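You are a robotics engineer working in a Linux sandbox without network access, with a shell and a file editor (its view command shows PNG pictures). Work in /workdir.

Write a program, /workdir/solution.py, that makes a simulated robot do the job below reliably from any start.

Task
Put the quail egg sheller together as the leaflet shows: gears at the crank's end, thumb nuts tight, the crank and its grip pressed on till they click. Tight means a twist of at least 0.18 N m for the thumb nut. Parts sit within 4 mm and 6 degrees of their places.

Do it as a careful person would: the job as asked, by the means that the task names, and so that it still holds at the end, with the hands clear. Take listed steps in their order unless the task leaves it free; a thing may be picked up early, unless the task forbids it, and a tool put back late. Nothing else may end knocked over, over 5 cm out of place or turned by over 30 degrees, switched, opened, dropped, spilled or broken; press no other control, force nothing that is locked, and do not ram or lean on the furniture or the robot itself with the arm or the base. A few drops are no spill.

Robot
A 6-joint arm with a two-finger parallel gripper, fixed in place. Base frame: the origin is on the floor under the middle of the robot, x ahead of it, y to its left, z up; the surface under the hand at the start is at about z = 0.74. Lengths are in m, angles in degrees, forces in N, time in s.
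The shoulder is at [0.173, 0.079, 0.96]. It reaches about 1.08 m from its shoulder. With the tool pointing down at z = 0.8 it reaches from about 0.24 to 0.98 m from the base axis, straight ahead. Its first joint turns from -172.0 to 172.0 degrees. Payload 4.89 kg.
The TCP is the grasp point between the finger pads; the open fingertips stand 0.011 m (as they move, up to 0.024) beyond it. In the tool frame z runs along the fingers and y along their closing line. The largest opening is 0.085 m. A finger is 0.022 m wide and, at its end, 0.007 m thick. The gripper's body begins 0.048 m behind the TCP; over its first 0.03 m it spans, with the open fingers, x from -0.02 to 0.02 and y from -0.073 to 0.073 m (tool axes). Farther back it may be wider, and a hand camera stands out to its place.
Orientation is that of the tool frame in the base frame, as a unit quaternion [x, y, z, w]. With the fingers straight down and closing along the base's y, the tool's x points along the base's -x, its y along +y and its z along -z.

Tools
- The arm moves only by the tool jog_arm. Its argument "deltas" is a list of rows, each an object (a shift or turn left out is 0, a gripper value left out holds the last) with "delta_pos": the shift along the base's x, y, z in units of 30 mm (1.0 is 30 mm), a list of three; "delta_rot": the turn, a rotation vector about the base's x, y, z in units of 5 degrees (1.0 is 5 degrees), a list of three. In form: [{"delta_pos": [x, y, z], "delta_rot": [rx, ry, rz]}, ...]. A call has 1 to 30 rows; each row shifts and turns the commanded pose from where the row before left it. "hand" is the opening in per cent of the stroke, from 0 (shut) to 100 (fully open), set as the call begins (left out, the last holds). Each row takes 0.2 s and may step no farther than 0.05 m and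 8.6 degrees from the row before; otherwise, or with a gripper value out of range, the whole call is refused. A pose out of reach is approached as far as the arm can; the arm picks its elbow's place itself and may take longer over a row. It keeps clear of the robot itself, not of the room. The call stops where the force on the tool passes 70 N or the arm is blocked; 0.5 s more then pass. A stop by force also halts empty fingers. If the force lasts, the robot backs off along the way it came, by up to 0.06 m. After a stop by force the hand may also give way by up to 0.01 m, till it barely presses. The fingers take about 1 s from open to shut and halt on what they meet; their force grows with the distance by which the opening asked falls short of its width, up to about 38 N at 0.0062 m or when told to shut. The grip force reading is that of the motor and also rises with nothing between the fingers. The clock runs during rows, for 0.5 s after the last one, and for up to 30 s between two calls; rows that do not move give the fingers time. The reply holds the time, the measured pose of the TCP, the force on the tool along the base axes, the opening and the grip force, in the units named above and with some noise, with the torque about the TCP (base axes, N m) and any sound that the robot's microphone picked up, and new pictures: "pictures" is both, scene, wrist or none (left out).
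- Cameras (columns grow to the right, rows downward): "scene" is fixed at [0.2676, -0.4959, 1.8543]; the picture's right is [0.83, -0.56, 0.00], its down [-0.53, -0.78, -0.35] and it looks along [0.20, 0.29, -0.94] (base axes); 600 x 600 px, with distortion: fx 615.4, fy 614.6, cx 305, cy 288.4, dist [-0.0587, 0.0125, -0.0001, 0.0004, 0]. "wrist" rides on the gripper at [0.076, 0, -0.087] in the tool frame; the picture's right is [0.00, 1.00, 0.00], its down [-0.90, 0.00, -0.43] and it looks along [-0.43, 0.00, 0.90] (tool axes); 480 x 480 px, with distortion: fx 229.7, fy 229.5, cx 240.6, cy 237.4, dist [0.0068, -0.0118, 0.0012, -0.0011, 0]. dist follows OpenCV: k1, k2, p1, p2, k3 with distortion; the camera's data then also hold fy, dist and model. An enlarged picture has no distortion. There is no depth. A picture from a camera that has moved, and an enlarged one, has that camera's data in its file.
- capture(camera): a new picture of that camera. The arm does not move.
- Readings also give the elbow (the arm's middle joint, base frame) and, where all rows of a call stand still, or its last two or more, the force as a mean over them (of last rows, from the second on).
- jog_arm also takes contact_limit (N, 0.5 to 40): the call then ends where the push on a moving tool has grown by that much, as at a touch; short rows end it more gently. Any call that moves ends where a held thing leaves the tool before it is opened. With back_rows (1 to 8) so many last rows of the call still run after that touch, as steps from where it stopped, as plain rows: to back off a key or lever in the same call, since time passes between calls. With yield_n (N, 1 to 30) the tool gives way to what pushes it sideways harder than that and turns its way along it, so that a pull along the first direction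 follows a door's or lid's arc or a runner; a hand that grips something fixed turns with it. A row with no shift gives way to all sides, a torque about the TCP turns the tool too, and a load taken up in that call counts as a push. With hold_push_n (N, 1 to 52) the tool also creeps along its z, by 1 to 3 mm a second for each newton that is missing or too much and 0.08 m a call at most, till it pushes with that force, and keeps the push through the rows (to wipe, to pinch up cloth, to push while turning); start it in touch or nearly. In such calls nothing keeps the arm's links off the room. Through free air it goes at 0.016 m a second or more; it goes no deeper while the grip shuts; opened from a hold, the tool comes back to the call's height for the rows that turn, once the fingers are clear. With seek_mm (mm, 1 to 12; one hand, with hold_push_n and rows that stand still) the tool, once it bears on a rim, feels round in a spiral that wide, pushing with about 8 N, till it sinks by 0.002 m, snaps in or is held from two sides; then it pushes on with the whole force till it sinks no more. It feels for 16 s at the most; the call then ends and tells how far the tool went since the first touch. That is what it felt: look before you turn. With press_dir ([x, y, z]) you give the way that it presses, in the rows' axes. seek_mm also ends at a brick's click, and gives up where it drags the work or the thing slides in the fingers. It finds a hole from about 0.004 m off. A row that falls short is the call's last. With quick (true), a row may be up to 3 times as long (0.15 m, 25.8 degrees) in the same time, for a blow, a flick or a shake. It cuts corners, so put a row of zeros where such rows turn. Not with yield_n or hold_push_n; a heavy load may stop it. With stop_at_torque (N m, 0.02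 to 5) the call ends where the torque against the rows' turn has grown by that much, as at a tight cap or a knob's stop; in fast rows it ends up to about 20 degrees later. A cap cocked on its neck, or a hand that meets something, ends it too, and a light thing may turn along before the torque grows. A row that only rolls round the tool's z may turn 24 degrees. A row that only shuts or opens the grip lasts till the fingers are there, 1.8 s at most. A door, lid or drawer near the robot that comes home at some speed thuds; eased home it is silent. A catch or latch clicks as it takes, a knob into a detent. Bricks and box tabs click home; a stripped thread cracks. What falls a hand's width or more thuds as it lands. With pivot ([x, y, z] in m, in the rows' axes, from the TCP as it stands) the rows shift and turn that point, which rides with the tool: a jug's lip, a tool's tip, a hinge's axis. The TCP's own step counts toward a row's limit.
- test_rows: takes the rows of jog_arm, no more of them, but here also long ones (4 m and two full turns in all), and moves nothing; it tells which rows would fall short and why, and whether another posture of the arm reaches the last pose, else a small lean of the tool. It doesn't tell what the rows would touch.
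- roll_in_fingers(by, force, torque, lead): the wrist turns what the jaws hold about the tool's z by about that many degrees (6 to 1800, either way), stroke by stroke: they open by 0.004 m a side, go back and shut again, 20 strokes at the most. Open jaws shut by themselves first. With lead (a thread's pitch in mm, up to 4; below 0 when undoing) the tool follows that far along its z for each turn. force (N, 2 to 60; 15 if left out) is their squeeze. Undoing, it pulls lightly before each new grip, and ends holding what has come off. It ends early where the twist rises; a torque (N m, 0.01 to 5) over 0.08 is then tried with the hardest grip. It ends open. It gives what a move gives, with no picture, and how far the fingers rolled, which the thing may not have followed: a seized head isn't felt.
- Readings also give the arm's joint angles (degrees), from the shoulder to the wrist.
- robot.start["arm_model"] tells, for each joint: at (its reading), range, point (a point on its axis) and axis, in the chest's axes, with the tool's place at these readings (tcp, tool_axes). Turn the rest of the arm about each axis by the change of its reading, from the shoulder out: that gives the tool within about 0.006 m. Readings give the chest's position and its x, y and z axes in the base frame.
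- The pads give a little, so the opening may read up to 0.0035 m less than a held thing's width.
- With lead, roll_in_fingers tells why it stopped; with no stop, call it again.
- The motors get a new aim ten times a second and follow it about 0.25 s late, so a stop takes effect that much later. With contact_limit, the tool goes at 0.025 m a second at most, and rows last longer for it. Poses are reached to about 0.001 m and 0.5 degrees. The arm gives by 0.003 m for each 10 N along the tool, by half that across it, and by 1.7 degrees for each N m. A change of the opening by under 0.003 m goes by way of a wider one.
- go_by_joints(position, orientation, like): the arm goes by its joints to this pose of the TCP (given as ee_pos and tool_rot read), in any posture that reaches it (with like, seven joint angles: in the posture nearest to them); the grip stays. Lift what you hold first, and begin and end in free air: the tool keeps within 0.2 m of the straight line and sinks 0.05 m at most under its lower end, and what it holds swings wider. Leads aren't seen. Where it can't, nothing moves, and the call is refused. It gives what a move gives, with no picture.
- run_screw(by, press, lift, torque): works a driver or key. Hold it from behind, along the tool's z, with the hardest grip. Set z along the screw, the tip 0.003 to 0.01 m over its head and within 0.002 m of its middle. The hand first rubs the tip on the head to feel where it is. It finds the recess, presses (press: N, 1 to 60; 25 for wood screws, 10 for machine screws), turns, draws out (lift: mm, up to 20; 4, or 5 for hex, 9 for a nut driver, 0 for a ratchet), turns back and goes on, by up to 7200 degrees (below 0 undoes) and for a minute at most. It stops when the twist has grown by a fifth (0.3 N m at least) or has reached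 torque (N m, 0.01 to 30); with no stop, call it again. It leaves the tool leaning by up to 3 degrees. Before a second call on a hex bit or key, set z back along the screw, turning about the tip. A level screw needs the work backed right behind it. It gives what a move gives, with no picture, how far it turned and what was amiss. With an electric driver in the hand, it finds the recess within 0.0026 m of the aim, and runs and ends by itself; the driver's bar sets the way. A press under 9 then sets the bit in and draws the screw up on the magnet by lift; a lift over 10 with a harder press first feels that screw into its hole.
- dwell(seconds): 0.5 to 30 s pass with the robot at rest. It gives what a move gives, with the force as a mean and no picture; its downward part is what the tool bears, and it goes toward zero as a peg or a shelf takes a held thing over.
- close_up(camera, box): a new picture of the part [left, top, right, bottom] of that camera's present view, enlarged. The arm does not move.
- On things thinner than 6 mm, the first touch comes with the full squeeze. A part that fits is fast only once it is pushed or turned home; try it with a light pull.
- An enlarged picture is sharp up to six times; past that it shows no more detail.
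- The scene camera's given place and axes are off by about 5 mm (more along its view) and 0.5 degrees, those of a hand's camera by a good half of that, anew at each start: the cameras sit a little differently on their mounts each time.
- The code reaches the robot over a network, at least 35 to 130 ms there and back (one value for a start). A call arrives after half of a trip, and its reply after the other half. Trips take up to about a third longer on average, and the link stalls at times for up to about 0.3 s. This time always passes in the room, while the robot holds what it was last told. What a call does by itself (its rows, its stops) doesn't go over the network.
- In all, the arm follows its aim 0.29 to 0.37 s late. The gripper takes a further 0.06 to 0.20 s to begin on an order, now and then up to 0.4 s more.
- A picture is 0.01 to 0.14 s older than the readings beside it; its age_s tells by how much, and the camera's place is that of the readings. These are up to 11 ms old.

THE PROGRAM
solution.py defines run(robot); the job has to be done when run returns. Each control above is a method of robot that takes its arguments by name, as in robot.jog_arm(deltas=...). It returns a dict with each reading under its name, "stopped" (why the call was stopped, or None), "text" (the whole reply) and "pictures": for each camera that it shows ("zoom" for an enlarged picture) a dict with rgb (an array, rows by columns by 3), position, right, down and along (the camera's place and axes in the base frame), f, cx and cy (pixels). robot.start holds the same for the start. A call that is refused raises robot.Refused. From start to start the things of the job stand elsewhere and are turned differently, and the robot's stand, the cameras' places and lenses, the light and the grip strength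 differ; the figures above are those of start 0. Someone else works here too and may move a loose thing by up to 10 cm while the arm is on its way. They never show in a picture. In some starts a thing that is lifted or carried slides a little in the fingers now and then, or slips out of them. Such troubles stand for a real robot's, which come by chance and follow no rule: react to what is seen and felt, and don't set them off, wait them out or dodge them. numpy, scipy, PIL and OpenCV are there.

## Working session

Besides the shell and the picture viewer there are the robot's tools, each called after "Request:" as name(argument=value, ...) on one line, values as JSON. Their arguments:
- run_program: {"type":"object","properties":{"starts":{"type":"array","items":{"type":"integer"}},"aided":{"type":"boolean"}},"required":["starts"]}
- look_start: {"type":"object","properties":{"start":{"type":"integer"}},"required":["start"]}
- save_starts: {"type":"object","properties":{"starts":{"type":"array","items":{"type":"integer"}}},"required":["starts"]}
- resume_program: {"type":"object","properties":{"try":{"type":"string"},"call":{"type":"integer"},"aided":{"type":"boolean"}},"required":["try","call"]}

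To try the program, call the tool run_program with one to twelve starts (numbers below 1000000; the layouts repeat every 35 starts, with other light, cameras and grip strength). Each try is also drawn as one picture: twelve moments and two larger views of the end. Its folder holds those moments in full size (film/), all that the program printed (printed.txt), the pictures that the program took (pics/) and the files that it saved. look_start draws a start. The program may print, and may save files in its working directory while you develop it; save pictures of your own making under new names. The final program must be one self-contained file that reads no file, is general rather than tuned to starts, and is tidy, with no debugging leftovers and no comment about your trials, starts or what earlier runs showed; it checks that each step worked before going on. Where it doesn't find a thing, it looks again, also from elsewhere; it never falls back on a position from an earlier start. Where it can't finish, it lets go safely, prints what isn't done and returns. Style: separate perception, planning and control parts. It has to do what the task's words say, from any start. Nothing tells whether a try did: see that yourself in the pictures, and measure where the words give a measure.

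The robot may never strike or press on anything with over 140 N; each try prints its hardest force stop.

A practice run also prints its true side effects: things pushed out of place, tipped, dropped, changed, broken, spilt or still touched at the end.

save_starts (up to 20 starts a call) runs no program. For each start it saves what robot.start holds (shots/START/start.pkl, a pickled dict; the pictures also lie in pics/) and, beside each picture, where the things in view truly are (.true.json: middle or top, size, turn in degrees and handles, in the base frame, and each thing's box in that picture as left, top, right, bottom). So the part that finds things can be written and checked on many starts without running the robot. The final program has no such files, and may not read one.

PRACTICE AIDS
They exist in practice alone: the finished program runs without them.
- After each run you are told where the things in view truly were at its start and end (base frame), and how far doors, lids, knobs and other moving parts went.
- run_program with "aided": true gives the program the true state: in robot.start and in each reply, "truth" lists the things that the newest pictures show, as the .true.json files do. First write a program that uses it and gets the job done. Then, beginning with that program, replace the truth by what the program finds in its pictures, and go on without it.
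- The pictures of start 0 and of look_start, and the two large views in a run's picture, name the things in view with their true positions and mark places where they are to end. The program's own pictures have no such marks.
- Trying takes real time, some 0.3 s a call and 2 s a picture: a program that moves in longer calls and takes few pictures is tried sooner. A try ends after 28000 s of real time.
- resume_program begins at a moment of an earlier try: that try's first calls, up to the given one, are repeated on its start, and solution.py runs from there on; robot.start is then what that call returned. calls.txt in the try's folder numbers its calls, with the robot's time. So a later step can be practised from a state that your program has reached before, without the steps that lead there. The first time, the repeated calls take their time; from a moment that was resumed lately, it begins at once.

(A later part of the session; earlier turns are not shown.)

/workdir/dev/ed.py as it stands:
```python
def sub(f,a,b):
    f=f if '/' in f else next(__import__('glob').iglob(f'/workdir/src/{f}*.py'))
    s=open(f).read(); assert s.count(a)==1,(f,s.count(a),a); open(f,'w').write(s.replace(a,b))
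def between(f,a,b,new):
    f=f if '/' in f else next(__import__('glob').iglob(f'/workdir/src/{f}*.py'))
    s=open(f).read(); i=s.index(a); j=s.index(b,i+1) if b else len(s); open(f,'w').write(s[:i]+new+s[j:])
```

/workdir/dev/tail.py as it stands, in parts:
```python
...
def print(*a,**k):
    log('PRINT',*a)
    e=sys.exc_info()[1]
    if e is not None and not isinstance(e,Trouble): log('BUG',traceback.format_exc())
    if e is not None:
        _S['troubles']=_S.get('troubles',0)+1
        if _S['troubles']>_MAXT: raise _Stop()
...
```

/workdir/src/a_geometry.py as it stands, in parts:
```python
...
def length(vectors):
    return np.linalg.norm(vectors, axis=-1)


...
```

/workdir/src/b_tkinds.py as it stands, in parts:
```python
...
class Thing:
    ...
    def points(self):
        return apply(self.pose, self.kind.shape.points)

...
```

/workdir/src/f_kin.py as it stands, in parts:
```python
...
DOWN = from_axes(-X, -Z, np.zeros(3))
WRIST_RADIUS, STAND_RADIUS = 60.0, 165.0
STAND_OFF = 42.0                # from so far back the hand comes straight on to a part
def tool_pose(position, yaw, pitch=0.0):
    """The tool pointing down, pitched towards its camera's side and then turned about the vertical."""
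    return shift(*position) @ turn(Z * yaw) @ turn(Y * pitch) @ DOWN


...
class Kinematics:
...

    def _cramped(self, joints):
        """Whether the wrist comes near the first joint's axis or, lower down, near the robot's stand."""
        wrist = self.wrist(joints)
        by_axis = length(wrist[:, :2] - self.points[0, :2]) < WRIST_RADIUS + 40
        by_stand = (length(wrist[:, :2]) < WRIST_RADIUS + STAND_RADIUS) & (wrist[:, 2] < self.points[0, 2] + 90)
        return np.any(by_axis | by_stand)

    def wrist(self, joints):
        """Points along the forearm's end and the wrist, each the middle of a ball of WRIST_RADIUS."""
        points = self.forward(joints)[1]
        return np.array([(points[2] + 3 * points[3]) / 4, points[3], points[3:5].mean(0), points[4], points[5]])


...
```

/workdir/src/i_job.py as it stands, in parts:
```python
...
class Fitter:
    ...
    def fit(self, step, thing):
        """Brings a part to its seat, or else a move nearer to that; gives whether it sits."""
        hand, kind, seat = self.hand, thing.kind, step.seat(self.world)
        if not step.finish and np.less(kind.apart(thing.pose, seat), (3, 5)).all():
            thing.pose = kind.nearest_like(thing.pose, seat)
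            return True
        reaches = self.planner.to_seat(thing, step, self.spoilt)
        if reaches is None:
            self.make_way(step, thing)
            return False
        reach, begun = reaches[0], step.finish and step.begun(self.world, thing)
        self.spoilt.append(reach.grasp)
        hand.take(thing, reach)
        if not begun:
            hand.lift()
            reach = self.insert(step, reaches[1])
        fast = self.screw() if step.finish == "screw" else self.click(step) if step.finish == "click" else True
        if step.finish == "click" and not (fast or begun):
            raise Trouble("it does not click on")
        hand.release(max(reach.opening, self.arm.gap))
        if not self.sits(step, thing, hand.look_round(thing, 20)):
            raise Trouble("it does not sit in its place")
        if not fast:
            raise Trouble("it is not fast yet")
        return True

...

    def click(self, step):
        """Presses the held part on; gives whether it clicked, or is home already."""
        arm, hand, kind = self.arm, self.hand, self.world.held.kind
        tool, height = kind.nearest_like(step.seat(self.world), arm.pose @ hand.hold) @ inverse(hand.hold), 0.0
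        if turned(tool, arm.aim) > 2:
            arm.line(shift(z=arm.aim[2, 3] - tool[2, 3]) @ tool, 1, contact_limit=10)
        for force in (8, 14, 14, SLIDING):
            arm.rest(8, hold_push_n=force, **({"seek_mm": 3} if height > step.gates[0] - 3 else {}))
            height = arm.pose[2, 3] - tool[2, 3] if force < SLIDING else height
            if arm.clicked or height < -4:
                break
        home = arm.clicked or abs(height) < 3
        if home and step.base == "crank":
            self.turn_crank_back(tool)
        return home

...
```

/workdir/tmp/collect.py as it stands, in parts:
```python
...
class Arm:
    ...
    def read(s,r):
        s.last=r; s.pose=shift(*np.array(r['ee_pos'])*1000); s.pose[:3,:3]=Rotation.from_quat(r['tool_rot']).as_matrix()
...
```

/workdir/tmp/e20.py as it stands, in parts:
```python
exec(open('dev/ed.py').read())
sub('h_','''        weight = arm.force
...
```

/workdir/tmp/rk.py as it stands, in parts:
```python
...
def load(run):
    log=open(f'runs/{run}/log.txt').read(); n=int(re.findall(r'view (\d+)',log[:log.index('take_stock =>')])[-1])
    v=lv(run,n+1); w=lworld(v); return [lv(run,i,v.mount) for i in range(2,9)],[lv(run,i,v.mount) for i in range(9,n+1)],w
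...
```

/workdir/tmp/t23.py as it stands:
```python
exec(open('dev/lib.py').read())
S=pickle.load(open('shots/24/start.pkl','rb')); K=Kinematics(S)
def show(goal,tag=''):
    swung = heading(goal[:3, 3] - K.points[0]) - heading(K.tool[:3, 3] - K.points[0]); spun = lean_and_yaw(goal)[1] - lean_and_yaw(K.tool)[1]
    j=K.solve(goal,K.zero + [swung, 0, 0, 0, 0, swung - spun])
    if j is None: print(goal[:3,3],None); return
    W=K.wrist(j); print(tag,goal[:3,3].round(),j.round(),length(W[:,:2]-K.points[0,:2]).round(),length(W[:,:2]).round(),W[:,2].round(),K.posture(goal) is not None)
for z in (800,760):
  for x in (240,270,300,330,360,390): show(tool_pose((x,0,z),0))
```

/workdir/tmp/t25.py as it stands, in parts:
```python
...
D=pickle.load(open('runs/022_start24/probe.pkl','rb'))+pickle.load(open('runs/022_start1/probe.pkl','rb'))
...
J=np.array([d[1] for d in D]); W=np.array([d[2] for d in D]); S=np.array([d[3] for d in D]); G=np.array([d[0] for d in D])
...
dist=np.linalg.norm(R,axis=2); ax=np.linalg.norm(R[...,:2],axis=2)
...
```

```bash
cd /workdir && cat >> tmp/t25.py <<'E'
print('----')
for lim in (240,265,285,300,320):
  rej=(dist[:,4]<lim)|(ax[:,1]<100)
  print(lim,'body left',(body&~rej).sum(),'ok rejected',(ok&rej).sum(), 'ok rej by d4 only',(ok&(dist[:,4]<lim)&(ax[:,1]>=100)).sum())
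rej=(dist[:,4]<285)|(ax[:,1]<100)
for i in np.flatnonzero(body&~rej): print(i,J[i].round(),G[i,:3,3].round(),G[i,:3,2].round(2),dist[i].round(),ax[i].round(),D[i][4][:110].replace('\n',' '))
print('ok but rejected by d4');
for i in np.flatnonzero(ok&(dist[:,4]<285)&(ax[:,1]>=100))[::4]: print(i,J[i].round(),G[i,:3,3].round(),G[i,:3,2].round(2),dist[i].round(),ax[i].round())
E
python tmp/t25.py | sed -n '/----/,$p' | cut -c1-260
```

```text
----
240 body left 69 ok rejected 340 ok rej by d4 only 8
265 body left 54 ok rejected 413 ok rej by d4 only 81
285 body left 44 ok rejected 522 ok rej by d4 only 190
300 body left 36 ok rejected 647 ok rej by d4 only 315
320 body left 31 ok rejected 864 ok rej by d4 only 532
83 [ -96.    5.  158.  163.   90. -120.] [ 166. -264.  766.] [ 0.  0. -1.] [188. 159. 173. 207. 289.] [123. 151. 167. 202. 284.] would fall short: row 1 (row 1: the arm would meet the robot's body; short by 0.043 m and 2.0 degrees; no clea
104 [-113.   -9.  121.   62.   58. -159.] [ 220. -292. 1025.] [ 0.75  0.39 -0.54] [374. 405. 411. 427. 379.] [208. 299. 307. 328. 351.] would fall short: row 1 (row 1: the arm would meet the robot's body; short by 0.058 m and 10.0 degrees; no cle
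123 [-122.   -1.  157.  132.   53.  -64.] [ 210. -291.  812.] [ 0.68 -0.05 -0.73] [194. 169. 183. 215. 292.] [114. 154. 169. 204. 289.] would fall short: row 1 (row 1: the arm would meet the robot's body; short by 0.023 m and 4.0 degrees; no clea
255 [-122.   24.  151.  128.   47.  -38.] [ 236. -281.  762.] [ 0.86  0.09 -0.5 ] [219. 206. 217. 245. 324.] [198. 205. 217. 245. 299.] would fall short: row 1 (row 1: the arm would meet the robot's body; short by 0.084 m and 20.0 degrees; no cle
266 [-71.  11. 160. 188.  72.  -1.] [ 357. -225.  799.] [ 0.39 -0.16 -0.91] [181. 148. 164. 200. 317.] [129. 145. 161. 197. 315.] would fall short: row 1 (row 1: the arm would meet the robot's body; short by 0.009 m and 2.0 degrees; no clea
351 [-95. -31.  95.  64.  90. -64.] [ 175. -243. 1255.] [ 0.  0. -1.] [496. 553. 557. 569. 513.] [ 46. 134. 151. 189. 269.] would fall short: row 1 (row 1: the arm would meet the robot's body; short by 0.012 m and 1.0 degrees; no clea
413 [-109.  -19.  102.   65.   62. -151.] [ 206. -346. 1174.] [ 0.54  0.11 -0.84] [463. 513. 518. 531. 496.] [155. 252. 262. 285. 368.] would fall short: row 1 (row 1: the arm would meet the robot's body; short by 0.015 m and 2.0 degrees; no clea
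414 [ 60. -19. 114.  95. 144. 154.] [ 292.  273. 1185.] [ 0.7  -0.41 -0.58] [407. 446. 451. 465. 472.] [156. 253. 263. 287. 357.] would fall short: row 1 (row 1: the arm would meet the robot's body; short by 0.111 m and 30.0 degrees; no cle
623 [ 41. -21. 119. 102. 107.  19.] [ 286.  279. 1080.] [ 0.25 -0.17 -0.95] [383. 417. 422. 437. 440.] [139. 236. 246. 271. 358.] would fall short: row 1 (row 1: the arm would meet the robot's body; short by 0.043 m and 3.0 degrees; no clea
688 [-114.  -28.  112.   63.   77.  -87.] [ 151. -258. 1115.] [ 0.35  0.24 -0.91] [414. 455. 460. 474. 410.] [ 96. 193. 206. 235. 295.] would fall short: row 1 (row 1: the arm would meet the robot's body; short by 0.022 m and 2.0 degrees; no clea
956 [ 39. -29. 125.  94. 119. 108.] [ 264.  188. 1078.] [ 0.29 -0.39 -0.88] [352. 379. 385. 402. 380.] [ 84. 181. 195. 225. 292.] would fall short: row 1 (row 1: the arm would meet the robot's body; short by 0.038 m and 9.0 degrees; no clea
1032 [-91. -14.  86.  71.  90.  -6.] [ 188. -370. 1255.] [ 0.  0. -1.] [535. 600. 604. 615. 587.] [175. 268. 277. 300. 392.] would fall short: row 1 (row 1: the arm would meet the robot's body; short by 0.013 m and 2.0 degrees; another
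1093 [  34.  -26.  107.   80.  103. -131.] [ 261.  233. 1165.] [ 0.11 -0.19 -0.98] [439. 486. 491. 504. 469.] [104. 200. 212. 241. 319.] would fall short: row 1 (row 1: the arm would meet the robot's body; short by 0.013 m and 6.0 degrees; no clea
1098 [-102.  -29.   94.   65.   90.   55.] [ 141. -271. 1255.] [ 0.  0. -1.] [499. 557. 562. 573. 520.] [ 61. 149. 165. 201. 283.] would fall short: row 1 (row 1: the arm would meet the robot's body; short by 0.043 m and 15.0 degrees; anothe
1202 [ 57. -19. 117. 101. 144. 108.] [ 306.  267. 1168.] [ 0.7  -0.42 -0.58] [391. 426. 432. 447. 461.] [154. 251. 261. 284. 357.] would fall short: row 1 (row 1: the arm would meet the robot's body; short by 0.104 m and 20.0 degrees; no cle
1222 [-69.   2. 152. 145. 111.  33.] [ 190. -213.  792.] [-0.39  0.02 -0.92] [213. 197. 209. 238. 287.] [141. 184. 197. 227. 284.] would fall short: row 1 (row 1: the arm would meet the robot's body; short by 0.004 m and 1.0 degrees; no clea
1235 [-80.   4. 138.  99. 101. -64.] [ 178. -162.  833.] [-0.29  0.63 -0.72] [284. 293. 301. 322. 299.] [209. 269. 278. 301. 298.] would fall short: row 1 (row 1: the arm would meet the robot's body; short by 0.004 m and 0.0 degrees; no clea
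1372 [ 50. -23. 122.  96. 124. -59.] [ 261.  240. 1087.] [ 0.4  -0.38 -0.83] [368. 399. 405. 421. 409.] [124. 221. 232. 258. 327.] would fall short: row 1 (row 1: the arm would meet the robot's body; short by 0.079 m and 24.0 degrees; no cle
1404 [-82.   8. 143. 123.  97.  50.] [ 194. -206.  778.] [-0.19  0.45 -0.87] [258. 259. 269. 292. 318.] [201. 248. 257. 281. 313.] would fall short: row 1 (row 1: the arm would meet the robot's body; short by 0.022 m and 6.0 degrees; no clea
1521 [-119.   18.  148.  113.   73.    3.] [ 189. -193.  764.] [ 0.63  0.51 -0.58] [236. 229. 239. 265. 292.] [203. 227. 238. 264. 269.] would fall short: row 1 (row 1: the arm would meet the robot's body; short by 0.063 m and 18.0 degrees; no cle
1584 [-86.  29. 160. 194.  51. -13.] [ 361. -245.  765.] [ 0.63 -0.03 -0.77] [181. 147. 163. 199. 331.] [162. 146. 162. 198. 320.] would fall short: row 1 (row 1: the arm would meet the robot's body; short by 0.029 m and 6.0 degrees; no clea
1648 [-126.   17.  148.  118.   54.  -37.] [ 198. -281.  781.] [ 0.82  0.14 -0.55] [233. 225. 236. 262. 318.] [198. 223. 234. 260. 302.] would fall short: row 1 (row 1: the arm would meet the robot's body; short by 0.104 m and 24.0 degrees; no cle
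1688 [-113.  -30.  118.   81.   69.   41.] [ 168. -314. 1101.] [ 0.38 -0.02 -0.92] [385. 419. 425. 440. 417.] [ 83. 181. 194. 225. 316.] would fall short: row 1 (row 1: the arm would meet the robot's body; short by 0.018 m and 7.0 degrees; another
1749 [-10.  13. 160. 178.  58. 130.] [362. 214. 789.] [ 0.16  0.51 -0.84] [180. 146. 162. 198. 317.] [132. 144. 160. 196. 312.] would fall short: row 1 (row 1: the arm would meet the robot's body; short by 0.005 m and 2.0 degrees; no clea
1817 [-101.   50.  160.  253.   75.   69.] [ 187. -395.  791.] [ 0.14 -0.7  -0.7 ] [181. 148. 164. 200. 322.] [180. 132. 150. 188. 315.] would fall short: row 1 (row 1: the arm would meet the robot's body; short by 0.24 m and 72.0 degrees; no clea
1834 [-108.  -19.  129.   77.   85.   62.] [ 149. -220.  971.] [ 0.25  0.49 -0.84] [331. 353. 359. 377. 322.] [137. 229. 239. 265. 295.] would fall short: row 1 (row 1: the arm would meet the robot's body; short by 0.004 m and 2.0 degrees; no clea
1886 [ 42. -28. 116. 108. 116. 112.] [ 311.  258. 1182.] [ 0.53 -0.13 -0.84] [398. 436. 441. 456. 474.] [ 93. 191. 203. 233. 328.] would fall short: row 1 (row 1: the arm would meet the robot's body; short by 0.044 m and 10.0 degrees; no cle
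1934 [-106.  -34.   98.   65.   90.   32.] [ 129. -246. 1239.] [ 0.  0. -1.] [481. 535. 539. 551. 493.] [ 30. 118. 138. 179. 256.] would fall short: row 1 (row 1: the arm would meet the robot's body; short by 0.022 m and 7.0 degrees; another
1948 [-127.   14.  160.  150.   51.   88.] [ 194. -300.  770.] [ 0.69 -0.13 -0.71] [180. 146. 162. 198. 298.] [134. 144. 160. 197. 284.] would fall short: row 1 (row 1: the arm would meet the robot's body; short by 0.238 m and 67.0 degrees; no cle
2060 [ 45.  55. 150. 248. 118. -73.] [329. 300. 760.] [ 0.76  0.1  -0.64] [226. 216. 227. 254. 346.] [225. 183. 196. 227. 328.] would fall short: row 1 (row 1: the arm would meet the robot's body; short by 0.018 m and 4.0 degrees; no clea
2132 [-92. -19.  87.  46.  77.   6.] [ 242. -234. 1255.] [ 0.24  0.36 -0.9 ] [531. 595. 599. 609. 531.] [134. 224. 235. 261. 321.] would fall short: row 1 (row 1: the arm would meet the robot's body; short by 0.013 m and 4.0 degrees; another
2175 [ 34. -33. 111. 107.  97. 121.] [ 297.  282. 1238.] [ 0.48  0.17 -0.86] [420. 462. 468. 481. 506.] [ 54. 149. 165. 200. 310.] would fall short: row 1 (row 1: the arm would meet the robot's body; short by 0.018 m and 4.0 degrees; no clea
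2179 [-107.  -30.   97.   53.   91.  -74.] [ 128. -218. 1223.] [ 0.05  0.23 -0.97] [486. 542. 547. 558. 477.] [ 57. 147. 163. 199. 257.] would fall short: row 1 (row 1: the arm would meet the robot's body; short by 0.031 m and 3.0 degrees; no clea
2366 [ 31. -35. 105.  89.  97.  59.] [ 261.  244. 1248.] [ 0.34  0.06 -0.94] [450. 498. 503. 516. 506.] [ 35. 126. 144. 184. 281.] would fall short: row 1 (row 1: the arm would meet the robot's body; short by 0.014 m and 1.0 degrees; no clea
2424 [ 40. -20. 111. 129. 104.  20.] [ 375.  358. 1223.] [ 0.61  0.19 -0.77] [420. 462. 467. 481. 549.] [152. 249. 259. 283. 403.] would fall short: row 1 (row 1: the arm would meet the robot's body; short by 0.032 m and 3.0 degrees; no clea
2447 [ 54. -14. 120.  91. 135.  49.] [ 282.  241. 1074.] [ 0.46 -0.56 -0.69] [376. 408. 414. 430. 415.] [177. 271. 280. 303. 356.] would fall short: row 1 (row 1: the arm would meet the robot's body; short by 0.09 m and 12.0 degrees; another
2537 [ 38. -24. 112.  91. 113. 119.] [ 295.  234. 1144.] [ 0.28 -0.28 -0.92] [415. 455. 461. 475. 460.] [119. 217. 228. 255. 335.] would fall short: row 1 (row 1: the arm would meet the robot's body; short by 0.029 m and 7.0 degrees; no clea
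2573 [ 37. -29. 130. 100. 110.  33.] [ 250.  207. 1031.] [ 0.19 -0.27 -0.94] [328. 349. 356. 374. 359.] [ 82. 178. 191. 223. 295.] would fall short: row 1 (row 1: the arm would meet the robot's body; short by 0.028 m and 2.0 degrees; no clea
2619 [-126.  -17.  134.   70.   68.  -62.] [ 168. -234.  960.] [ 0.71  0.34 -0.62] [304. 319. 326. 346. 296.] [138. 225. 236. 262. 282.] would fall short: row 1 (row 1: the arm would meet the robot's body; short by 0.08 m and 18.0 degrees; no clea
2652 [ 25.  46. 157. 239. 128. 159.] [378. 130. 797.] [ 0.67 -0.37 -0.64] [192. 165. 179. 213. 296.] [190. 151. 167. 202. 287.] would fall short: row 1 (row 1: the arm would meet the robot's body; short by 0.159 m and 65.0 degrees; anothe
2754 [ 57. -19. 118. 100. 151. -70.] [ 314.  252. 1189.] [ 0.74 -0.46 -0.49] [389. 424. 430. 445. 461.] [150. 247. 257. 281. 351.] would fall short: row 1 (row 1: the arm would meet the robot's body; short by 0.107 m and 41.0 degrees; no cle
2762 [-21.  63. 151. 265. 100. -32.] [475. -62. 757.] [ 0.65 -0.44 -0.62] [220. 207. 219. 247. 342.] [215. 160. 175. 209. 322.] would fall short: row 1 (row 1: the arm would meet the robot's body; short by 0.021 m and 3.0 degrees; no clea
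2884 [ -98.   10.  156.  166.   90. -119.] [ 156. -286.  756.] [ 0.  0. -1.] [198. 175. 188. 220. 308.] [146. 170. 184. 217. 301.] would fall short: row 1 (row 1: the arm would meet the robot's body; short by 0.054 m and 2.0 degrees; no clea
2912 [-111.   20.  155.  173.   49. -150.] [ 235. -362.  782.] [ 0.62 -0.21 -0.76] [203. 183. 196. 226. 351.] [173. 182. 195. 226. 344.] would fall short: row 1 (row 1: the arm would meet the robot's body; short by 0.016 m and 2.0 degrees; no clea
ok but rejected by d4
4 [ -10.  -28.  153.  125.   90. -157.] [303.  93. 870.] [ 0.  0. -1.] [212. 196. 208. 237. 265.] [ 43. 123. 142. 182. 260.]
84 [ 11. -21. 152. 111.  99.  -4.] [194. 125. 842.] [-0.3  -0.22 -0.93] [215. 200. 212. 241. 236.] [ 69. 143. 159. 196. 235.]
114 [-65.   1. 158. 159.  90. -69.] [ 286. -167.  776.] [ 0.  0. -1.] [187. 158. 173. 207. 284.] [112. 147. 163. 199. 281.]
179 [-11. -15. 159. 144.  90. 118.] [305.  87. 813.] [ 0.  0. -1.] [185. 155. 170. 205. 260.] [ 65. 123. 142. 182. 260.]
253 [  1. -36. 151. 115.  90. -67.] [265. 137. 899.] [ 0.  0. -1.] [222. 210. 222. 249. 259.] [ 19. 107. 128. 171. 247.]
329 [-54. -11. 159. 149.  90. -60.] [ 301. -102.  801.] [ 0.  0. -1.] [182. 150. 166. 201. 263.] [ 74. 125. 144. 183. 262.]
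374 [  2.   6. 159. 165.  90. -64.] [299. 144. 762.] [ 0.  0. -1.] [183. 151. 167. 202. 285.] [120. 145. 161. 197. 279.]
443 [-64. -33. 151. 117.  90. -32.] [ 274. -136.  893.] [ 0.  0. -1.] [222. 210. 221. 249. 264.] [ 29. 115. 135. 177. 253.]
499 [-81.  -2. 159. 153.  85.  39.] [ 245. -194.  776.] [ 0.07  0.08 -0.99] [183. 151. 167. 202. 274.] [ 99. 137. 154. 192. 270.]
570 [-22.   2. 154. 131. 114. 120.] [234. -31. 784.] [-0.51 -0.23 -0.83] [207. 188. 201. 231. 253.] [136. 176. 189. 221. 246.]
615 [-85. -33. 155. 122.  90.  52.] [ 211. -190.  869.] [ 0.  0. -1.] [203. 182. 195. 226. 248.] [ 21. 103. 125. 169. 243.]
665 [-71.  -0. 159. 155.  97. -38.] [ 234. -185.  776.] [-0.13  0.01 -0.99] [186. 155. 171. 205. 271.] [107. 143. 159. 196. 267.]
732 [-55. -12. 154. 123.  95. -93.] [246. -73. 805.] [-0.26  0.22 -0.94] [204. 184. 197. 228. 248.] [ 92. 152. 167. 202. 247.]
838 [ 18. -17. 155. 138.  90. 126.] [244. 201. 833.] [ 0.  0. -1.] [201. 179. 192. 223. 273.] [ 72. 137. 154. 192. 272.]
919 [ -74.  -19.  152.  132.  109. -121.] [ 182. -224.  868.] [-0.31 -0.09 -0.95] [217. 202. 214. 242. 272.] [ 76. 149. 164. 200. 269.]
963 [ -0. -31. 151. 121.  90. 107.] [283. 132. 885.] [ 0.  0. -1.] [220. 206. 218. 246. 267.] [ 37. 121. 140. 181. 259.]
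1039 [ 27.   9. 157. 164. 116.  76.] [271. 140. 777.] [ 0.17 -0.41 -0.9 ] [192. 166. 180. 213. 278.] [138. 161. 176. 210. 272.]
1128 [ -35.  -41.  142.  101.   90. -110.] [305.  -9. 963.] [ 0.  0. -1.] [264. 266. 275. 298. 284.] [ 11. 105. 127. 170. 245.]
1217 [-37.   6. 157. 138.  72.  -7.] [310.  72. 759.] [-0.13  0.48 -0.87] [194. 169. 183. 216. 280.] [132. 162. 176. 210. 269.]
1231 [-78. -19. 151. 127.  89.   6.] [ 243. -191.  845.] [-0.01  0.11 -0.99] [218. 205. 216. 244. 277.] [ 81. 152. 168. 203. 276.]
1298 [ -15.  -33.  142.   96.  102. -143.] [262.  34. 937.] [-0.26 -0.15 -0.96] [266. 269. 278. 300. 269.] [ 47. 140. 156. 193. 244.]
1343 [-43. -15. 156. 144.  88. -19.] [338. -60. 827.] [ 0.07 -0.   -1.  ] [195. 170. 183. 216. 276.] [ 73. 134. 151. 189. 276.]
1383 [ 14. -35. 151. 107. 141.  91.] [252.  -9. 972.] [ 0.09 -0.78 -0.62] [221. 209. 220. 248. 229.] [ 22. 109. 130. 173. 206.]
1529 [ -30.  -16.  150.   80.   55. -112.] [253. 203. 897.] [-0.28  0.83 -0.48] [224. 213. 224. 251. 248.] [ 95. 165. 179. 212. 248.]
1590 [  2.  -7. 159. 152.  90. -12.] [286. 141. 793.] [ 0.  0. -1.] [183. 151. 166. 202. 268.] [ 85. 131. 148. 187. 267.]
1659 [-25.  -8. 156. 133.  99.  19.] [261.  14. 789.] [-0.31 -0.03 -0.95] [195. 170. 184. 217. 249.] [ 96. 147. 163. 199. 246.]
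1691 [-31. -26. 140.  92. 101.  47.] [258. -14. 926.] [-0.4   0.02 -0.92] [275. 282. 290. 312. 273.] [ 81. 170. 184. 217. 255.]
1729 [ -6.  -3. 154. 127.  98. 137.] [237.  82. 784.] [-0.4  -0.1  -0.91] [207. 188. 201. 231. 257.] [121. 169. 183. 216. 253.]
1775 [-49.  -5. 159. 140.  74. -71.] [330.  -2. 782.] [ 0.06  0.36 -0.93] [185. 155. 170. 205. 271.] [ 95. 138. 154. 192. 267.]
1828 [ 12.  16. 158. 155. 125.  -1.] [240.  35. 758.] [-0.14 -0.62 -0.77] [186. 156. 171. 206. 252.] [146. 155. 170. 205. 235.]
1885 [-64.  20. 151. 113.  77.   2.] [256.  26. 763.] [-0.16  0.84 -0.52] [222. 209. 220. 248. 268.] [192. 208. 220. 248. 237.]
1930 [-60. -11. 149.  94.  64. -26.] [320.  31. 861.] [ 0.07  0.76 -0.65] [230. 221. 232. 258. 261.] [115. 181. 194. 225. 261.]
1961 [-69.  -9. 152. 120.  79.  34.] [286. -87. 806.] [ 0.03  0.44 -0.9 ] [214. 198. 210. 239. 269.] [110. 168. 182. 215. 268.]
2064 [-19.   6. 154. 139. 114. -37.] [252. -27. 770.] [-0.44 -0.27 -0.85] [205. 185. 197. 228. 264.] [144. 177. 190. 222. 255.]
2139 [-28. -24. 153. 109. 150. -66.] [ 191. -152.  954.] [-0.55 -0.69 -0.48] [212. 196. 208. 237. 224.] [ 57. 133. 150. 189. 216.]
2207 [  4. -16. 149. 117. 118. 129.] [267.  34. 869.] [-0.2  -0.49 -0.85] [230. 221. 232. 258. 259.] [ 99. 170. 184. 216. 257.]
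2281 [-81. -36. 149. 113.  90. -24.] [ 225. -189.  910.] [ 0.  0. -1.] [231. 222. 233. 260. 267.] [ 23. 112. 132. 175. 251.]
2349 [ -14.  -25.  157.  132.   90. -119.] [295.  81. 840.] [ 0.  0. -1.] [191. 164. 178. 212. 249.] [ 37. 110. 130. 173. 249.]
2446 [-34. -26. 157. 131.  90. -49.] [308.  -4. 842.] [ 0.  0. -1.] [192. 165. 179. 212. 249.] [ 35. 109. 129. 172. 248.]
2489 [-65.   3. 148. 118.  96. -54.] [ 227. -108.  785.] [-0.33  0.45 -0.83] [237. 230. 241. 266. 280.] [168. 215. 226. 254. 274.]
2550 [  9.   0. 158. 142. 121. -55.] [244.  40. 794.] [-0.15 -0.55 -0.82] [189. 161. 175. 209. 241.] [112. 149. 164. 200. 236.]
2590 [-81. -12. 158. 143.  86.  99.] [ 241. -190.  804.] [ 0.06  0.07 -1.  ] [188. 159. 174. 208. 265.] [ 76. 131. 148. 187. 265.]
2662 [-87. -34. 147. 111.  90.  42.] [ 202. -209.  915.] [-0.01  0.03 -1.  ] [241. 236. 246. 271. 275.] [ 35. 125. 143. 183. 258.]
2674 [-24.  -1. 156. 155. 115.  88.] [310. -77. 812.] [-0.17 -0.39 -0.91] [198. 174. 187. 219. 276.] [117. 159. 174. 208. 275.]
2836 [-22. -37. 150. 113.  90.  27.] [302.  47. 905.] [ 0.  0. -1.] [227. 216. 227. 254. 262.] [ 19. 108. 128. 172. 247.]
2879 [-43. -34. 152. 107.  91.  -7.] [267. -18. 873.] [-0.14  0.11 -0.98] [216. 201. 213. 241. 236.] [ 23. 109. 129. 172. 230.]
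2923 [-26. -23. 156. 133.  90.  19.] [315.  23. 841.] [ 0.  0. -1.] [196. 171. 185. 217. 257.] [ 47. 118. 138. 179. 256.]
2966 [ 17.  -5. 155. 141.  83. -69.] [222. 218. 791.] [-0.18  0.07 -0.98] [200. 178. 191. 223. 282.] [108. 157. 172. 206. 281.]
```

```bash
cd /workdir && python - <<'E'
exec(open('dev/ed.py').read())
between('f_','    def _cramped','    def wrist','''    def _cramped(self, joints):
        """Whether the wrist comes near the first joint's axis or near the shoulder."""
        wrist = self.wrist(joints) - self.points[0]
        return length(wrist[1, :2]) < WRIST_RADIUS + 40 or length(wrist[-1]) < WRIST_RADIUS + SHOULDER_RADIUS

''')
sub('f_','WRIST_RADIUS, STAND_RADIUS = 60.0, 165.0','WRIST_RADIUS, SHOULDER_RADIUS = 60.0, 200.0')
sub('i_','''self.click(step) if step.finish == "click" else True''','''self.click(step, begun) if step.finish else True''')
sub('i_','''    def click(self, step):
        """Presses the held part on; gives whether it clicked, or is home already."""''','''    def click(self, step, begun):
        """Presses the held part on; gives whether it clicked or, if it was begun before, is home already."""''')
sub('i_','home = arm.clicked or abs(height) < 3','home = arm.clicked or (begun and abs(height) < 3)')
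E
cat >> tmp/t23.py <<'E'
print('seats')
for p in ((347,-15,903),(347,-15,993),(347,-15,945),(347,-15,1050),(330,0,903),(330,0,993),(320,0,880),(320,0,970)):
  for yaw in (-90,0,90): show(tool_pose(p,yaw))
E
python tmp/t23.py; python - <<'E'
import json,glob
for s in range(35):
    fs=glob.glob(f'/workdir/shots/{s}/pics/*scene.true.json')+glob.glob(f'/workdir/shots/{s}/*scene.true.json')
    if not fs: print(s,'none'); continue
    T=json.load(open(fs[0])); T=T if isinstance(T,list) else T.get('things',T)
    if s==0: print(str(T)[:600])
    break
E
cat dev/lib.py | head -60
```

```text
 [240.   0. 800.] [-48. -48. 169. 121.  90. -48.] [ 64.  21.  73. 135. 180.] [ 57.  79. 130. 189. 240.] [1093. 1042. 1042. 1042.  942.] False
 [270.   0. 800.] [-40. -28. 166. 139.  90. -40.] [  8.  62.  94. 147. 210.] [ 63. 117. 153. 203. 270.] [1116. 1042. 1042. 1042.  942.] False
 [300.   0. 800.] [-34. -16. 162. 146.  90. -34.] [ 45.  99. 122. 167. 240.] [103. 154. 182. 224. 300.] [1124. 1042. 1042. 1042.  942.] False
 [330.   0. 800.] [-30.  -9. 158. 150.  90. -30.] [ 85. 135. 152. 190. 270.] [142. 190. 212. 248. 330.] [1127. 1042. 1042. 1042.  942.] True
 [360.   0. 800.] [-27.  -3. 154. 151.  90. -27.] [121. 169. 183. 215. 300.] [178. 225. 243. 274. 360.] [1128. 1042. 1042. 1042.  942.] True
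 [390.   0. 800.] [-24.   2. 149. 151.  90. -24.] [154. 202. 214. 242. 330.] [211. 258. 273. 301. 390.] [1128. 1042. 1042. 1042.  942.] True
 [240.   0. 760.] [-48. -17. 175. 159.  90. -48.] [ 17.  21.  73. 135. 180.] [ 57.  79. 130. 189. 240.] [1093. 1002. 1002. 1002.  902.] False
 [270.   0. 760.] [-40.  -3. 171. 167.  90. -40.] [ 41.  62.  94. 147. 210.] [ 98. 117. 153. 203. 270.] [1098. 1002. 1002. 1002.  902.] False
 [300.   0. 760.] [-34.   2. 166. 168.  90. -34.] [ 78.  99. 122. 167. 240.] [134. 154. 182. 224. 300.] [1098. 1002. 1002. 1002.  902.] False
 [330.   0. 760.] [-30.   6. 161. 167.  90. -30.] [112. 134. 152. 190. 270.] [168. 190. 212. 248. 330.] [1097. 1002. 1002. 1002.  902.] False
 [360.   0. 760.] [-26.   9. 156. 165.  90. -26.] [143. 168. 183. 215. 300.] [199. 225. 243. 274. 360.] [1097. 1002. 1002. 1002.  902.] True
 [390.   0. 760.] [-24.  12. 151. 163.  90. -24.] [173. 202. 213. 242. 330.] [229. 258. 273. 301. 390.] [1096. 1002. 1002. 1002.  902.] True
seats
 [347. -15. 903.] [-31. -26. 146. 120.  90.  59.] [ 70. 154. 169. 204. 287.] [127. 209. 229. 263. 347.] [1194. 1145. 1145. 1145. 1045.] True
 [347. -15. 903.] [-31. -26. 146. 120.  90. -31.] [ 70. 154. 169. 204. 287.] [127. 209. 229. 263. 347.] [1195. 1145. 1145. 1145. 1045.] True
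 [347. -15. 903.] [ -31.  -26.  146.  120.   90. -121.] [ 70. 154. 169. 204. 287.] [127. 209. 229. 263. 347.] [1194. 1145. 1145. 1145. 1045.] True
 [347. -15. 993.] [-31. -33. 135. 102.  90.  59.] [ 59. 154. 169. 204. 287.] [116. 209. 229. 263. 347.] [1256. 1235. 1235. 1235. 1135.] True
 [347. -15. 993.] [-31. -33. 135. 102.  90. -31.] [ 59. 154. 169. 204. 287.] [116. 209. 229. 263. 347.] [1256. 1235. 1235. 1235. 1135.] True
 [347. -15. 993.] [ -31.  -33.  135.  102.   90. -121.] [ 59. 154. 169. 204. 287.] [116. 209. 229. 263. 347.] [1256. 1235. 1235. 1235. 1135.] True
 [347. -15. 945.] [-31. -30. 141. 111.  90.  59.] [ 63. 154. 169. 204. 287.] [120. 209. 229. 263. 347.] [1222. 1187. 1187. 1187. 1087.] True
 [347. -15. 945.] [-31. -30. 141. 111.  90. -31.] [ 63. 154. 169. 204. 287.] [120. 209. 229. 263. 347.] [1222. 1187. 1187. 1187. 1087.] True
 [347. -15. 945.] [ -31.  -30.  141.  111.   90. -121.] [ 63. 154. 169. 204. 287.] [120. 209. 229. 263. 347.] [1222. 1187. 1187. 1187. 1087.] True
 [ 347.  -15. 1050.] [-31. -34. 127.  93.  90.  59.] [ 57. 154. 169. 204. 287.] [114. 209. 229. 264. 347.] [1297. 1292. 1292. 1292. 1192.] True
 [ 347.  -15. 1050.] [-31. -34. 127.  93.  90. -31.] [ 57. 154. 170. 204. 287.] [114. 209. 229. 264. 347.] [1297. 1292. 1292. 1292. 1192.] True
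 [ 347.  -15. 1050.] [ -31.  -34.  127.   93.   90. -121.] [ 57. 154. 169. 204. 287.] [114. 209. 229. 264. 347.] [1297. 1292. 1292. 1292. 1192.] True
 [330.   0. 903.] [-30. -30. 148. 118.  90.  60.] [ 48. 134. 151. 189. 269.] [106. 190. 211. 248. 330.] [1191. 1145. 1145. 1145. 1045.] True
 [330.   0. 903.] [-30. -30. 148. 118.  90. -30.] [ 48. 134. 151. 189. 270.] [106. 190. 211. 248. 330.] [1191. 1145. 1145. 1145. 1045.] True
 [330.   0. 903.] [ -30.  -30.  148.  118.   90. -120.] [ 48. 134. 151. 189. 269.] [106. 190. 211. 248. 330.] [1191. 1145. 1145. 1145. 1045.] True
 [330.   0. 993.] [-30. -36. 136. 100.  90.  60.] [ 38. 134. 151. 189. 270.] [ 97. 190. 211. 248. 330.] [1252. 1235. 1235. 1235. 1135.] True
 [330.   0. 993.] [-30. -36. 136. 100.  90. -30.] [ 38. 134. 151. 189. 270.] [ 97. 190. 211. 248. 330.] [1252. 1235. 1235. 1235. 1135.] True
 [330.   0. 993.] [ -30.  -36.  136.  100.   90. -120.] [ 38. 134. 151. 189. 270.] [ 97. 190. 211. 248. 330.] [1252. 1235. 1235. 1235. 1135.] True
 [320.   0. 880.] [-31. -30. 152. 122.  90.  59.] [ 39. 122. 141. 181. 259.] [ 98. 178. 201. 239. 319.] [1174. 1122. 1122. 1122. 1022.] True
 [320.   0. 880.] [-31. -30. 152. 122.  90. -31.] [ 39. 122. 141. 181. 259.] [ 98. 178. 201. 239. 319.] [1174. 1122. 1122. 1122. 1022.] True
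 [320.   0. 880.] [ -31.  -30.  152.  122.   90. -121.] [ 39. 122. 141. 181. 259.] [ 98. 178. 201. 239. 319.] [1174. 1122. 1122. 1122. 1022.] True
 [320.   0. 970.] [-31. -38. 140. 102.  90.  59.] [ 28. 123. 141. 182. 260.] [ 87. 178. 202. 240. 320.] [1233. 1212. 1212. 1212. 1112.] True
 [320.   0. 970.] [-31. -38. 140. 102.  90. -31.] [ 28. 123. 142. 182. 260.] [ 87. 178. 202. 240. 320.] [1233. 1212. 1212. 1212. 1112.] True
 [320.   0. 970.] [ -31.  -38.  140.  102.   90. -121.] [ 28. 123. 141. 182. 260.] [ 87. 178. 202. 240. 320.] [1233. 1212. 1212. 1212. 1112.] True
[{'name': 'sheller frame', 'centre': [0.553, -0.17, 0.797], 'size': [0.29, 0.124, 0.115], 'yaw': -137.0, 'tilt': 0, 'foot_top_z': [0.74, 0.855], 'box': [293, 267, 351, 353]}, {'name': 'rubber roller', 'centre': [0.42, 0.149, 0.771], 'size': [0.208, 0.022, 0.022], 'yaw': -90.0, 'tilt': 0, 'foot_top_z': [0.76, 0.782], 'box': [155, 146, 214, 225]}, {'name': 'rubber roller', 'centre': [0.47, 0.15, 0.771], 'size': [0.208, 0.022, 0.022], 'yaw': -90.0, 'tilt': 0, 'foot_top_z': [0.76, 0.782], 'box': [176, 134, 235, 213]}, {'name': 'feed spiral', 'centre': [0.524, 0.15, 0.771], 'size': [0.208, 0.033, 0
import glob,pickle,sys,os,json,time
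for _f in sorted(glob.glob('/workdir/src/*.py')): exec(compile(open(_f).read(),_f,'exec'))
np.set_printoptions(precision=2,suppress=True,linewidth=160)
def loadv(f,mount,screens=()):
    v=View(list(pickle.load(open(f,'rb'))['pictures'].values())[0],mount,screens); v.name=os.path.basename(f)[:-4]; return v
def draw(v,items,scale=1.0,crop=None,count=500):
    im=np.ascontiguousarray(v.rgb[:,:,::-1].astype(np.uint8)); o=np.zeros(2); s=scale
    if crop is not None:
        P=v.project(apply(items[0][1],items[0][0].corners)); c=(P.min(0)+P.max(0))/2; h=(P.max(0)-P.min(0)).max()*0.6+4; o=c-h; s=crop/(2*h); size=(crop,crop)
    else: size=(int(im.shape[1]*s),int(im.shape[0]*s))
    im=cv2.warpAffine(im,np.array([[s,0,-o[0]*s],[0,s,-o[1]*s]]),size,flags=cv2.INTER_CUBIC)
    for k,(sh,T) in enumerate(items):
        for p in (v.project(apply(T,outline(v,sh,T,(),count)[0]))-o)*s:
            x,y=int(round(p[0])),int(round(p[1]))
            if 0<=x<size[0] and 0<=y<size[1]: im[y,x]=(0,255,0)
    im=np.ascontiguousarray(im[::-1,::-1]); cv2.putText(im,getattr(v,'name',''),(3,14),0,0.45,(0,255,255),1)
    return im
def sheet(ims,W=1900,out='/workdir/tmp/m.png'):
    x=y=h=mx=0; C=np.zeros((6000,W,3),np.uint8)
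    for im in ims:
        if x+im.shape[1]>W: x=0;y+=h+2;h=0
        C[y:y+im.shape[0],x:x+im.shape[1]]=im; x+=im.shape[1]+2; h=max(h,im.shape[0]); mx=max(mx,x)
    cv2.imwrite(out,C[:y+h,:mx])
def pp(T): return f'{T[:3,3]} yaw {heading(T[:3,0]):.2f} z{T[:3,2]*57.3}'
def fitdims(build,params,free,groups,stages=(1,.5,.3,.3),crease=32,verbose=True,zprior=None):
    """joint fit of shared dims and one pose per group. groups: list of [views,T,doubt6]"""
    params=dict(params); n=len(free); T0=[g[1].copy() for g in groups]
    for sp in stages:
        tri=np.concatenate(build(**params)); sh=Shape(tri,crease=crease)
        dtri=[(np.concatenate(build(**{**params,k:params[k]+0.01}))-tri)/0.01 for k in free]
        E=np.concatenate([tri[:,[0,1]],tri[:,[1,2]],tri[:,[2,0]]]); dE=[np.concatenate([d[:,[0,1]],d[:,[1,2]],d[:,[2,0]]]) for d in dtri]
        TR=[traces_of(g[0],sh,g[1],(),sp,400) for g in groups]
        for t in sum(TR,[]):
            d=E[:,1]-E[:,0]; s=np.clip(np.einsum('pek,ek->pe',t.points[:,None]-E[:,0],d)/np.maximum((d*d).sum(1),1e-9),0,1)
            e=length(E[:,0]+s[...,None]*d-t.points[:,None]).argmin(1); s=s[np.arange(len(e)),e][:,None]
            t.D=np.array([q[e,0]*(1-s)+q[e,1]*s for q in dE]).reshape(len(free),len(e),3)
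        for it in range(10):
            N=n+6*len(groups); H=np.eye(N)*1e-1; gr=np.zeros(N); W=[]
            for k,(g,traces) in enumerate(zip(groups,TR)):
                idx=np.r_[0:n,n+6*k:n+6*k+6]; T=g[1]
                for t in traces:
                    r,w=t.match(T); J=t.slopes(T,T[:3,3])[:,:6]; J=np.c_[np.einsum('fpk,pk->pf',t.D,J[:,:3]@T[:3,:3]),J]; W.append(w); w=w/t.spread**2
                    H[np.ix_(idx,idx)]+=J.T@(J*w[:,None]); gr[idx]+=J.T@(w*r)
                pw=1/np.array(g[2],float)**2; dev=np.r_[T[:3,3]-T0[k][:3,3],rotation_vector(T@inverse(T0[k]))]; H[idx[n:],idx[n:]]+=pw; gr[idx[n:]]-=pw*dev
            x=np.linalg.solve(H,gr)
            for k,g in enumerate(groups): st=x[n+6*k:]; g[1]=shift(*st[:3])@turn(st[3:6],g[1][:3,3])@g[1]
            for k,dv in zip(free,x): params[k]+=dv
            for t in sum(TR,[]): t.points=t.points+np.einsum('f,fpk->pk',x[:n],t.D)
    if verbose: print('support',np.concatenate(W).mean().round(2),{k:round(float(params[k]),2) for k in free})
    return params
SETS=(35,36,37,38,49,51,52,53,56,58,60,68)
def loadset(s,mount=None,only=None):
    D=pickle.load(open(f'/workdir/data/v{s}.pkl','rb')); mount=mount or Mount(); out={}
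    for n,d in D.items():
        if only and not any(o in n for o in only): continue
        p=dict(d['picture']); p['rgb']=cv2.imdecode(p['rgb'],1)
        v=View(p,mount,[apply(d['tool'],hand_triangles(d['gap']))]); v.name=f'{s}:{n}'; v.tool=d['tool']; out[n]=v
    return out
def lv(run,n,mount=None):
    run=glob.glob(f'/workdir/runs/{run}')[0]
```

```bash
cd /workdir && sed -n 60,100p dev/lib.py; cat dev/tail.py; grep -l "cannot be fitted as it lies" runs/*/printed.txt; ls tmp
```

```text
    run=glob.glob(f'/workdir/runs/{run}')[0]
    d=pickle.load(open(f'{run}/v/{n}.pkl','rb'))
    if mount is None: mount=Mount(); mount.offset=d['mount']
    R=d['reported']; v=View(dict(rgb=cv2.imdecode(d['rgb'],1)[:,:,::-1].copy(),right=R[:3,0],along=R[:3,2],position=R[:3,3]/1000,f=d['f'],cx=d['middle'][0],cy=d['middle'][1]),mount,[s.astype(float) for s in d['screens']])
    v.name=f'{run.split("/")[-1][-3:]}:{n}'; v.d=d; return v
def lworld(v):
    w=World(); d=v.d['world']; w.table=d['table']
    for k,pose,q,seat,held in d['things']:
        t=Thing(KINDS[k],pose.copy(),q); w.things.append(t)
        if seat: w.seated[seat]=t
        if held: w.held=t; t.pose=v.d['tool']@v.d['hold']
    return w


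# ---- development logging ----
import pickle,time,traceback,resource,re,sys
np.set_printoptions(precision=1,suppress=True,linewidth=200); cv2.setNumThreads(1)
_LOG=open('log.txt','w',buffering=1); _S={'clock':0,'call':0,'view':0,'truth':None,'depth':0}
os.makedirs('v',exist_ok=True)
_NAMES={'sheller frame':'frame','rubber roller':'roller','feed spiral':'spiral','shell pan':'pan','side pane':'pane','red sheller cover':'cover','white hopper':'hopper','hopper stopper':'stopper','blue egg catcher':'catcher','worm shaft':'shaft','thumb nut':'nut','crank':'crank','red crank grip':'grip'}
_STD={'clock','ee_pos','tool_rot','contact_force','torque','finger_gap','gripper_force','joint angles','elbow','chest position','chest axes','mean force',"joints allow a turn about the tool's z of"}
class _Stop(BaseException): pass
def log(*a): _print(f"[{_S['call']} {_S['clock']:.0f}s cpu{time.process_time():.0f}]",*a,file=_LOG)
_print=print
def print(*a,**k):
    log('PRINT',*a)
    e=sys.exc_info()[1]
    if e is not None and not isinstance(e,Trouble): log('BUG',traceback.format_exc())
    if e is not None:
        _S['troubles']=_S.get('troubles',0)+1
        if _S['troubles']>_MAXT: raise _Stop()
def _pp(T): return f'{T[:3,3]} r{rotation_vector(T)}'
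def _true(th):
    c=[t for t in _S['truth'] or [] if _NAMES.get(t['name'])==th.kind.name]
    if not c: return ''
    t=min(c,key=lambda t:length(np.array(t['centre'])*1000-th.centre)); return f" true-est {np.array(t['centre'])*1000-th.centre} tilt {t.get('tilt')} yaw {t.get('yaw')}"
def _th(t): return f'{t.kind.name} q{t.quality:.2f} c{t.centre} yaw {heading(t.pose[:3,0]):.1f} up{t.pose[2,:3]*57.3}'+_true(t)
def _short(t): return t.replace("the force on the tool changed by as much as was asked; the commanded pose now lies on the row's line, as far along as the tool got",'TOUCH').replace('stopped in row','row')
class _Robot:
    def __init__(s,r): s.r=r; s.start=r.start; s.Refused=r.Refused
    def __getattr__(s,n):
        def f(**k):
            if _S['clock']>_MAXCLOCK: raise _Stop()
            r=getattr(s.r,n)(**k); _S['call']+=1; _S['clock']=r.get('clock',_S['clock'])
            if r.get('truth'): _S['truth']=r['truth']
            if n!='close_up':
                o={a:(round(b,2) if isinstance(b,float) else b) for a,b in k.items() if a!='deltas'}; d=np.sum([x.get('delta_pos',[0,0,0]) for x in k['deltas']],0)*30 if 'deltas' in k else ''
                extra=[l for l in r['text'].split('\n') if l.split(':')[0] not in _STD]
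                log('  .',n[:4],len(k.get('deltas',())),d,o or '','->',np.array(r['ee_pos'])*1000,'F',np.array(r.get('mean force',r['contact_force'])),'T',r['torque'],f"gap {r['finger_gap']*1000:.1f} j{r['joint angles'][-1]}",_short(' | '.join(extra) or r['stopped'] or '')[:600])
            elif r.get('heard'): log('  . heard:',r['heard'])
            return r
        return f
def _wrap(cls,name,after=None,before=None):
    f=getattr(cls,name)
    def g(self,*a,**k):
        if before:
            b=before(self,*a,**k)
            if b: log(name,b)
        r=f(self,*a,**k)
        if after: log(name,'=>',after(self,r,*a,**k))
        return r
    setattr(cls,name,g)
def _dump(w): return dict(table=w.table,things=[(t.kind.name,t.pose,t.quality,next((n for n,x in w.seated.items() if x is t),None),t is w.held) for t in w.things])
def _saveview(self,v,*a):
    _S['view']+=1; h=_S.get('hand')
    pickle.dump(dict(rgb=cv2.imencode('.jpg',v.rgb[:,:,::-1],[1,95,cv2.IMWRITE_JPEG_SAMPLING_FACTOR,cv2.IMWRITE_JPEG_SAMPLING_FACTOR_444])[1],reported=v.reported,f=v.f,middle=v.middle,screens=[s.astype('f4') for s in v.screens],mount=v.mount.offset,truth=_S['truth'],world=h and _dump(h.world),tool=h and h.arm.pose,hold=h and h.hold,gap=h and h.arm.gap,joints=h and h.arm.joints,call=_S['call']),open(f"v/{_S['view']}.pkl",'wb')); return f"view {_S['view']}"
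_wrap(Eye,'take',_saveview)
_wrap(Hand,'__init__',lambda s,r,*a:_S.update(hand=s))
_wrap(Scout,'calibrate',lambda s,r,f,v:f'{r} {_th(f)} table {s.world.table:.1f} mount {_pp(s.hand.eye.mount.offset)}')
_wrap(Scout,'take_stock',lambda s,r,*a:'; '.join(f'{t.kind.name} {t.quality:.2f} {t.centre.round().astype(int)}' for t in s.world.things))
_wrap(Scout,'study',lambda s,r,t,*a,**k:f'{bool(r)} {_th(t)}')
_ex=examine
def examine(views,t,k,table,reach=20,*a):
    r=_ex(views,t,k,table,reach,*a)
    if reach>20 or r.quality<SURE: log('examine',reach,_th(r))
    return r
_wrap(Scout,'track_sheller',lambda s,r,*a:f'moved {r and round(r,1)} {_th(s.world.frame)}')
def _ah(s,r,*a):
    h=s.world.held; k=h.kind; new=k.nearest_like(s.hold,_S['hold'])
    return f"{k.name} q{h.quality:.2f} change {apply(new,k.shape.centre)-apply(_S['hold'],k.shape.centre)} r{rotation_vector(new@inverse(_S['hold']))}"+_true(h)
_wrap(Hand,'look_at_held',_ah,lambda s:_S.update(hold=s.hold.copy()))
def _re(x): return f'{x.tool[:3,3]} lean{lean_and_yaw(x.tool)[0][:2]} yaw {lean_and_yaw(x.tool)[1]:.0f} open {x.opening:.0f} rise {x.rise} cost {x.cost:.1f}'
def _pair(s,r,*a,**k): return r and f'width {r[0].grasp.width} gcost {r[0].grasp.cost:.1f} '+' -> '.join(map(_re,r))
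_wrap(Planner,'to_seat',_pair); _wrap(Planner,'to_free_place',_pair)
_wrap(Fitter,'do',None,lambda s,st:'======== '+st.name)
_wrap(Fitter,'inspect',None,lambda s:'======== inspect')
_wrap(Scout,'line_up',lambda s,r,st,*a:f"{r} seat change {_pp(inverse(_S['seat'])@st.seat(s.world))}",lambda s,st,*a:_S.update(seat=st.seat(s.world)))
_wrap(Hand,'lower',lambda s,r,tool,*a:f"{r} {s.world.held.kind.name} calls {_S['call']-_S['c0']} off {s.arm.pose[:3,3]-tool[:3,3]}",lambda s,tool,*a:_S.update(c0=_S['call']) or f'to {tool[:3,3]} {a}')
_wrap(Hand,'put_down',None,lambda s,r:_re(r))
_wrap(Fitter,'sits',lambda s,r,st,t,*a:f'{r} {st.name} q{t.quality:.2f} off {_pp(inverse(st.seat(s.world))@t.pose)}'+_true(t))
_run=run
def run(robot):
    t=time.time()
    try: _run(_Robot(robot))
    except _Stop: log('PRINT dev stop')
    except Exception: log('BUG',traceback.format_exc())
    log(f'END cpu {time.process_time():.0f} wall {time.time()-t:.0f} MB {resource.getrusage(0).ru_maxrss//1000}')
a.py
a.txt
acc.py
allruns.txt
b.txt
cal.py
collect.py
dims.py
drift.py
e.py
e20.py
es.py
ev.sh
ex.py
fl.py
fl_out.txt
fr.py
fr2.py
h1.txt
h2.txt
hold.py
lag.py
leaf.png
lf.py
m.png
m1.png
m2.png
mont.py
nom.py
nom_new.txt
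nom_old.txt
o2
p2.py
parts.py
pics.py
pl.py
pl1.txt
pl2.txt
pp.py
pr.sh
rk.py
seg.sh
show.py
st.py
sv.py
t.py
t2.py
t20.py
t21.py
t22.py
t23.py
t24.py
t25.py
wj.py
```

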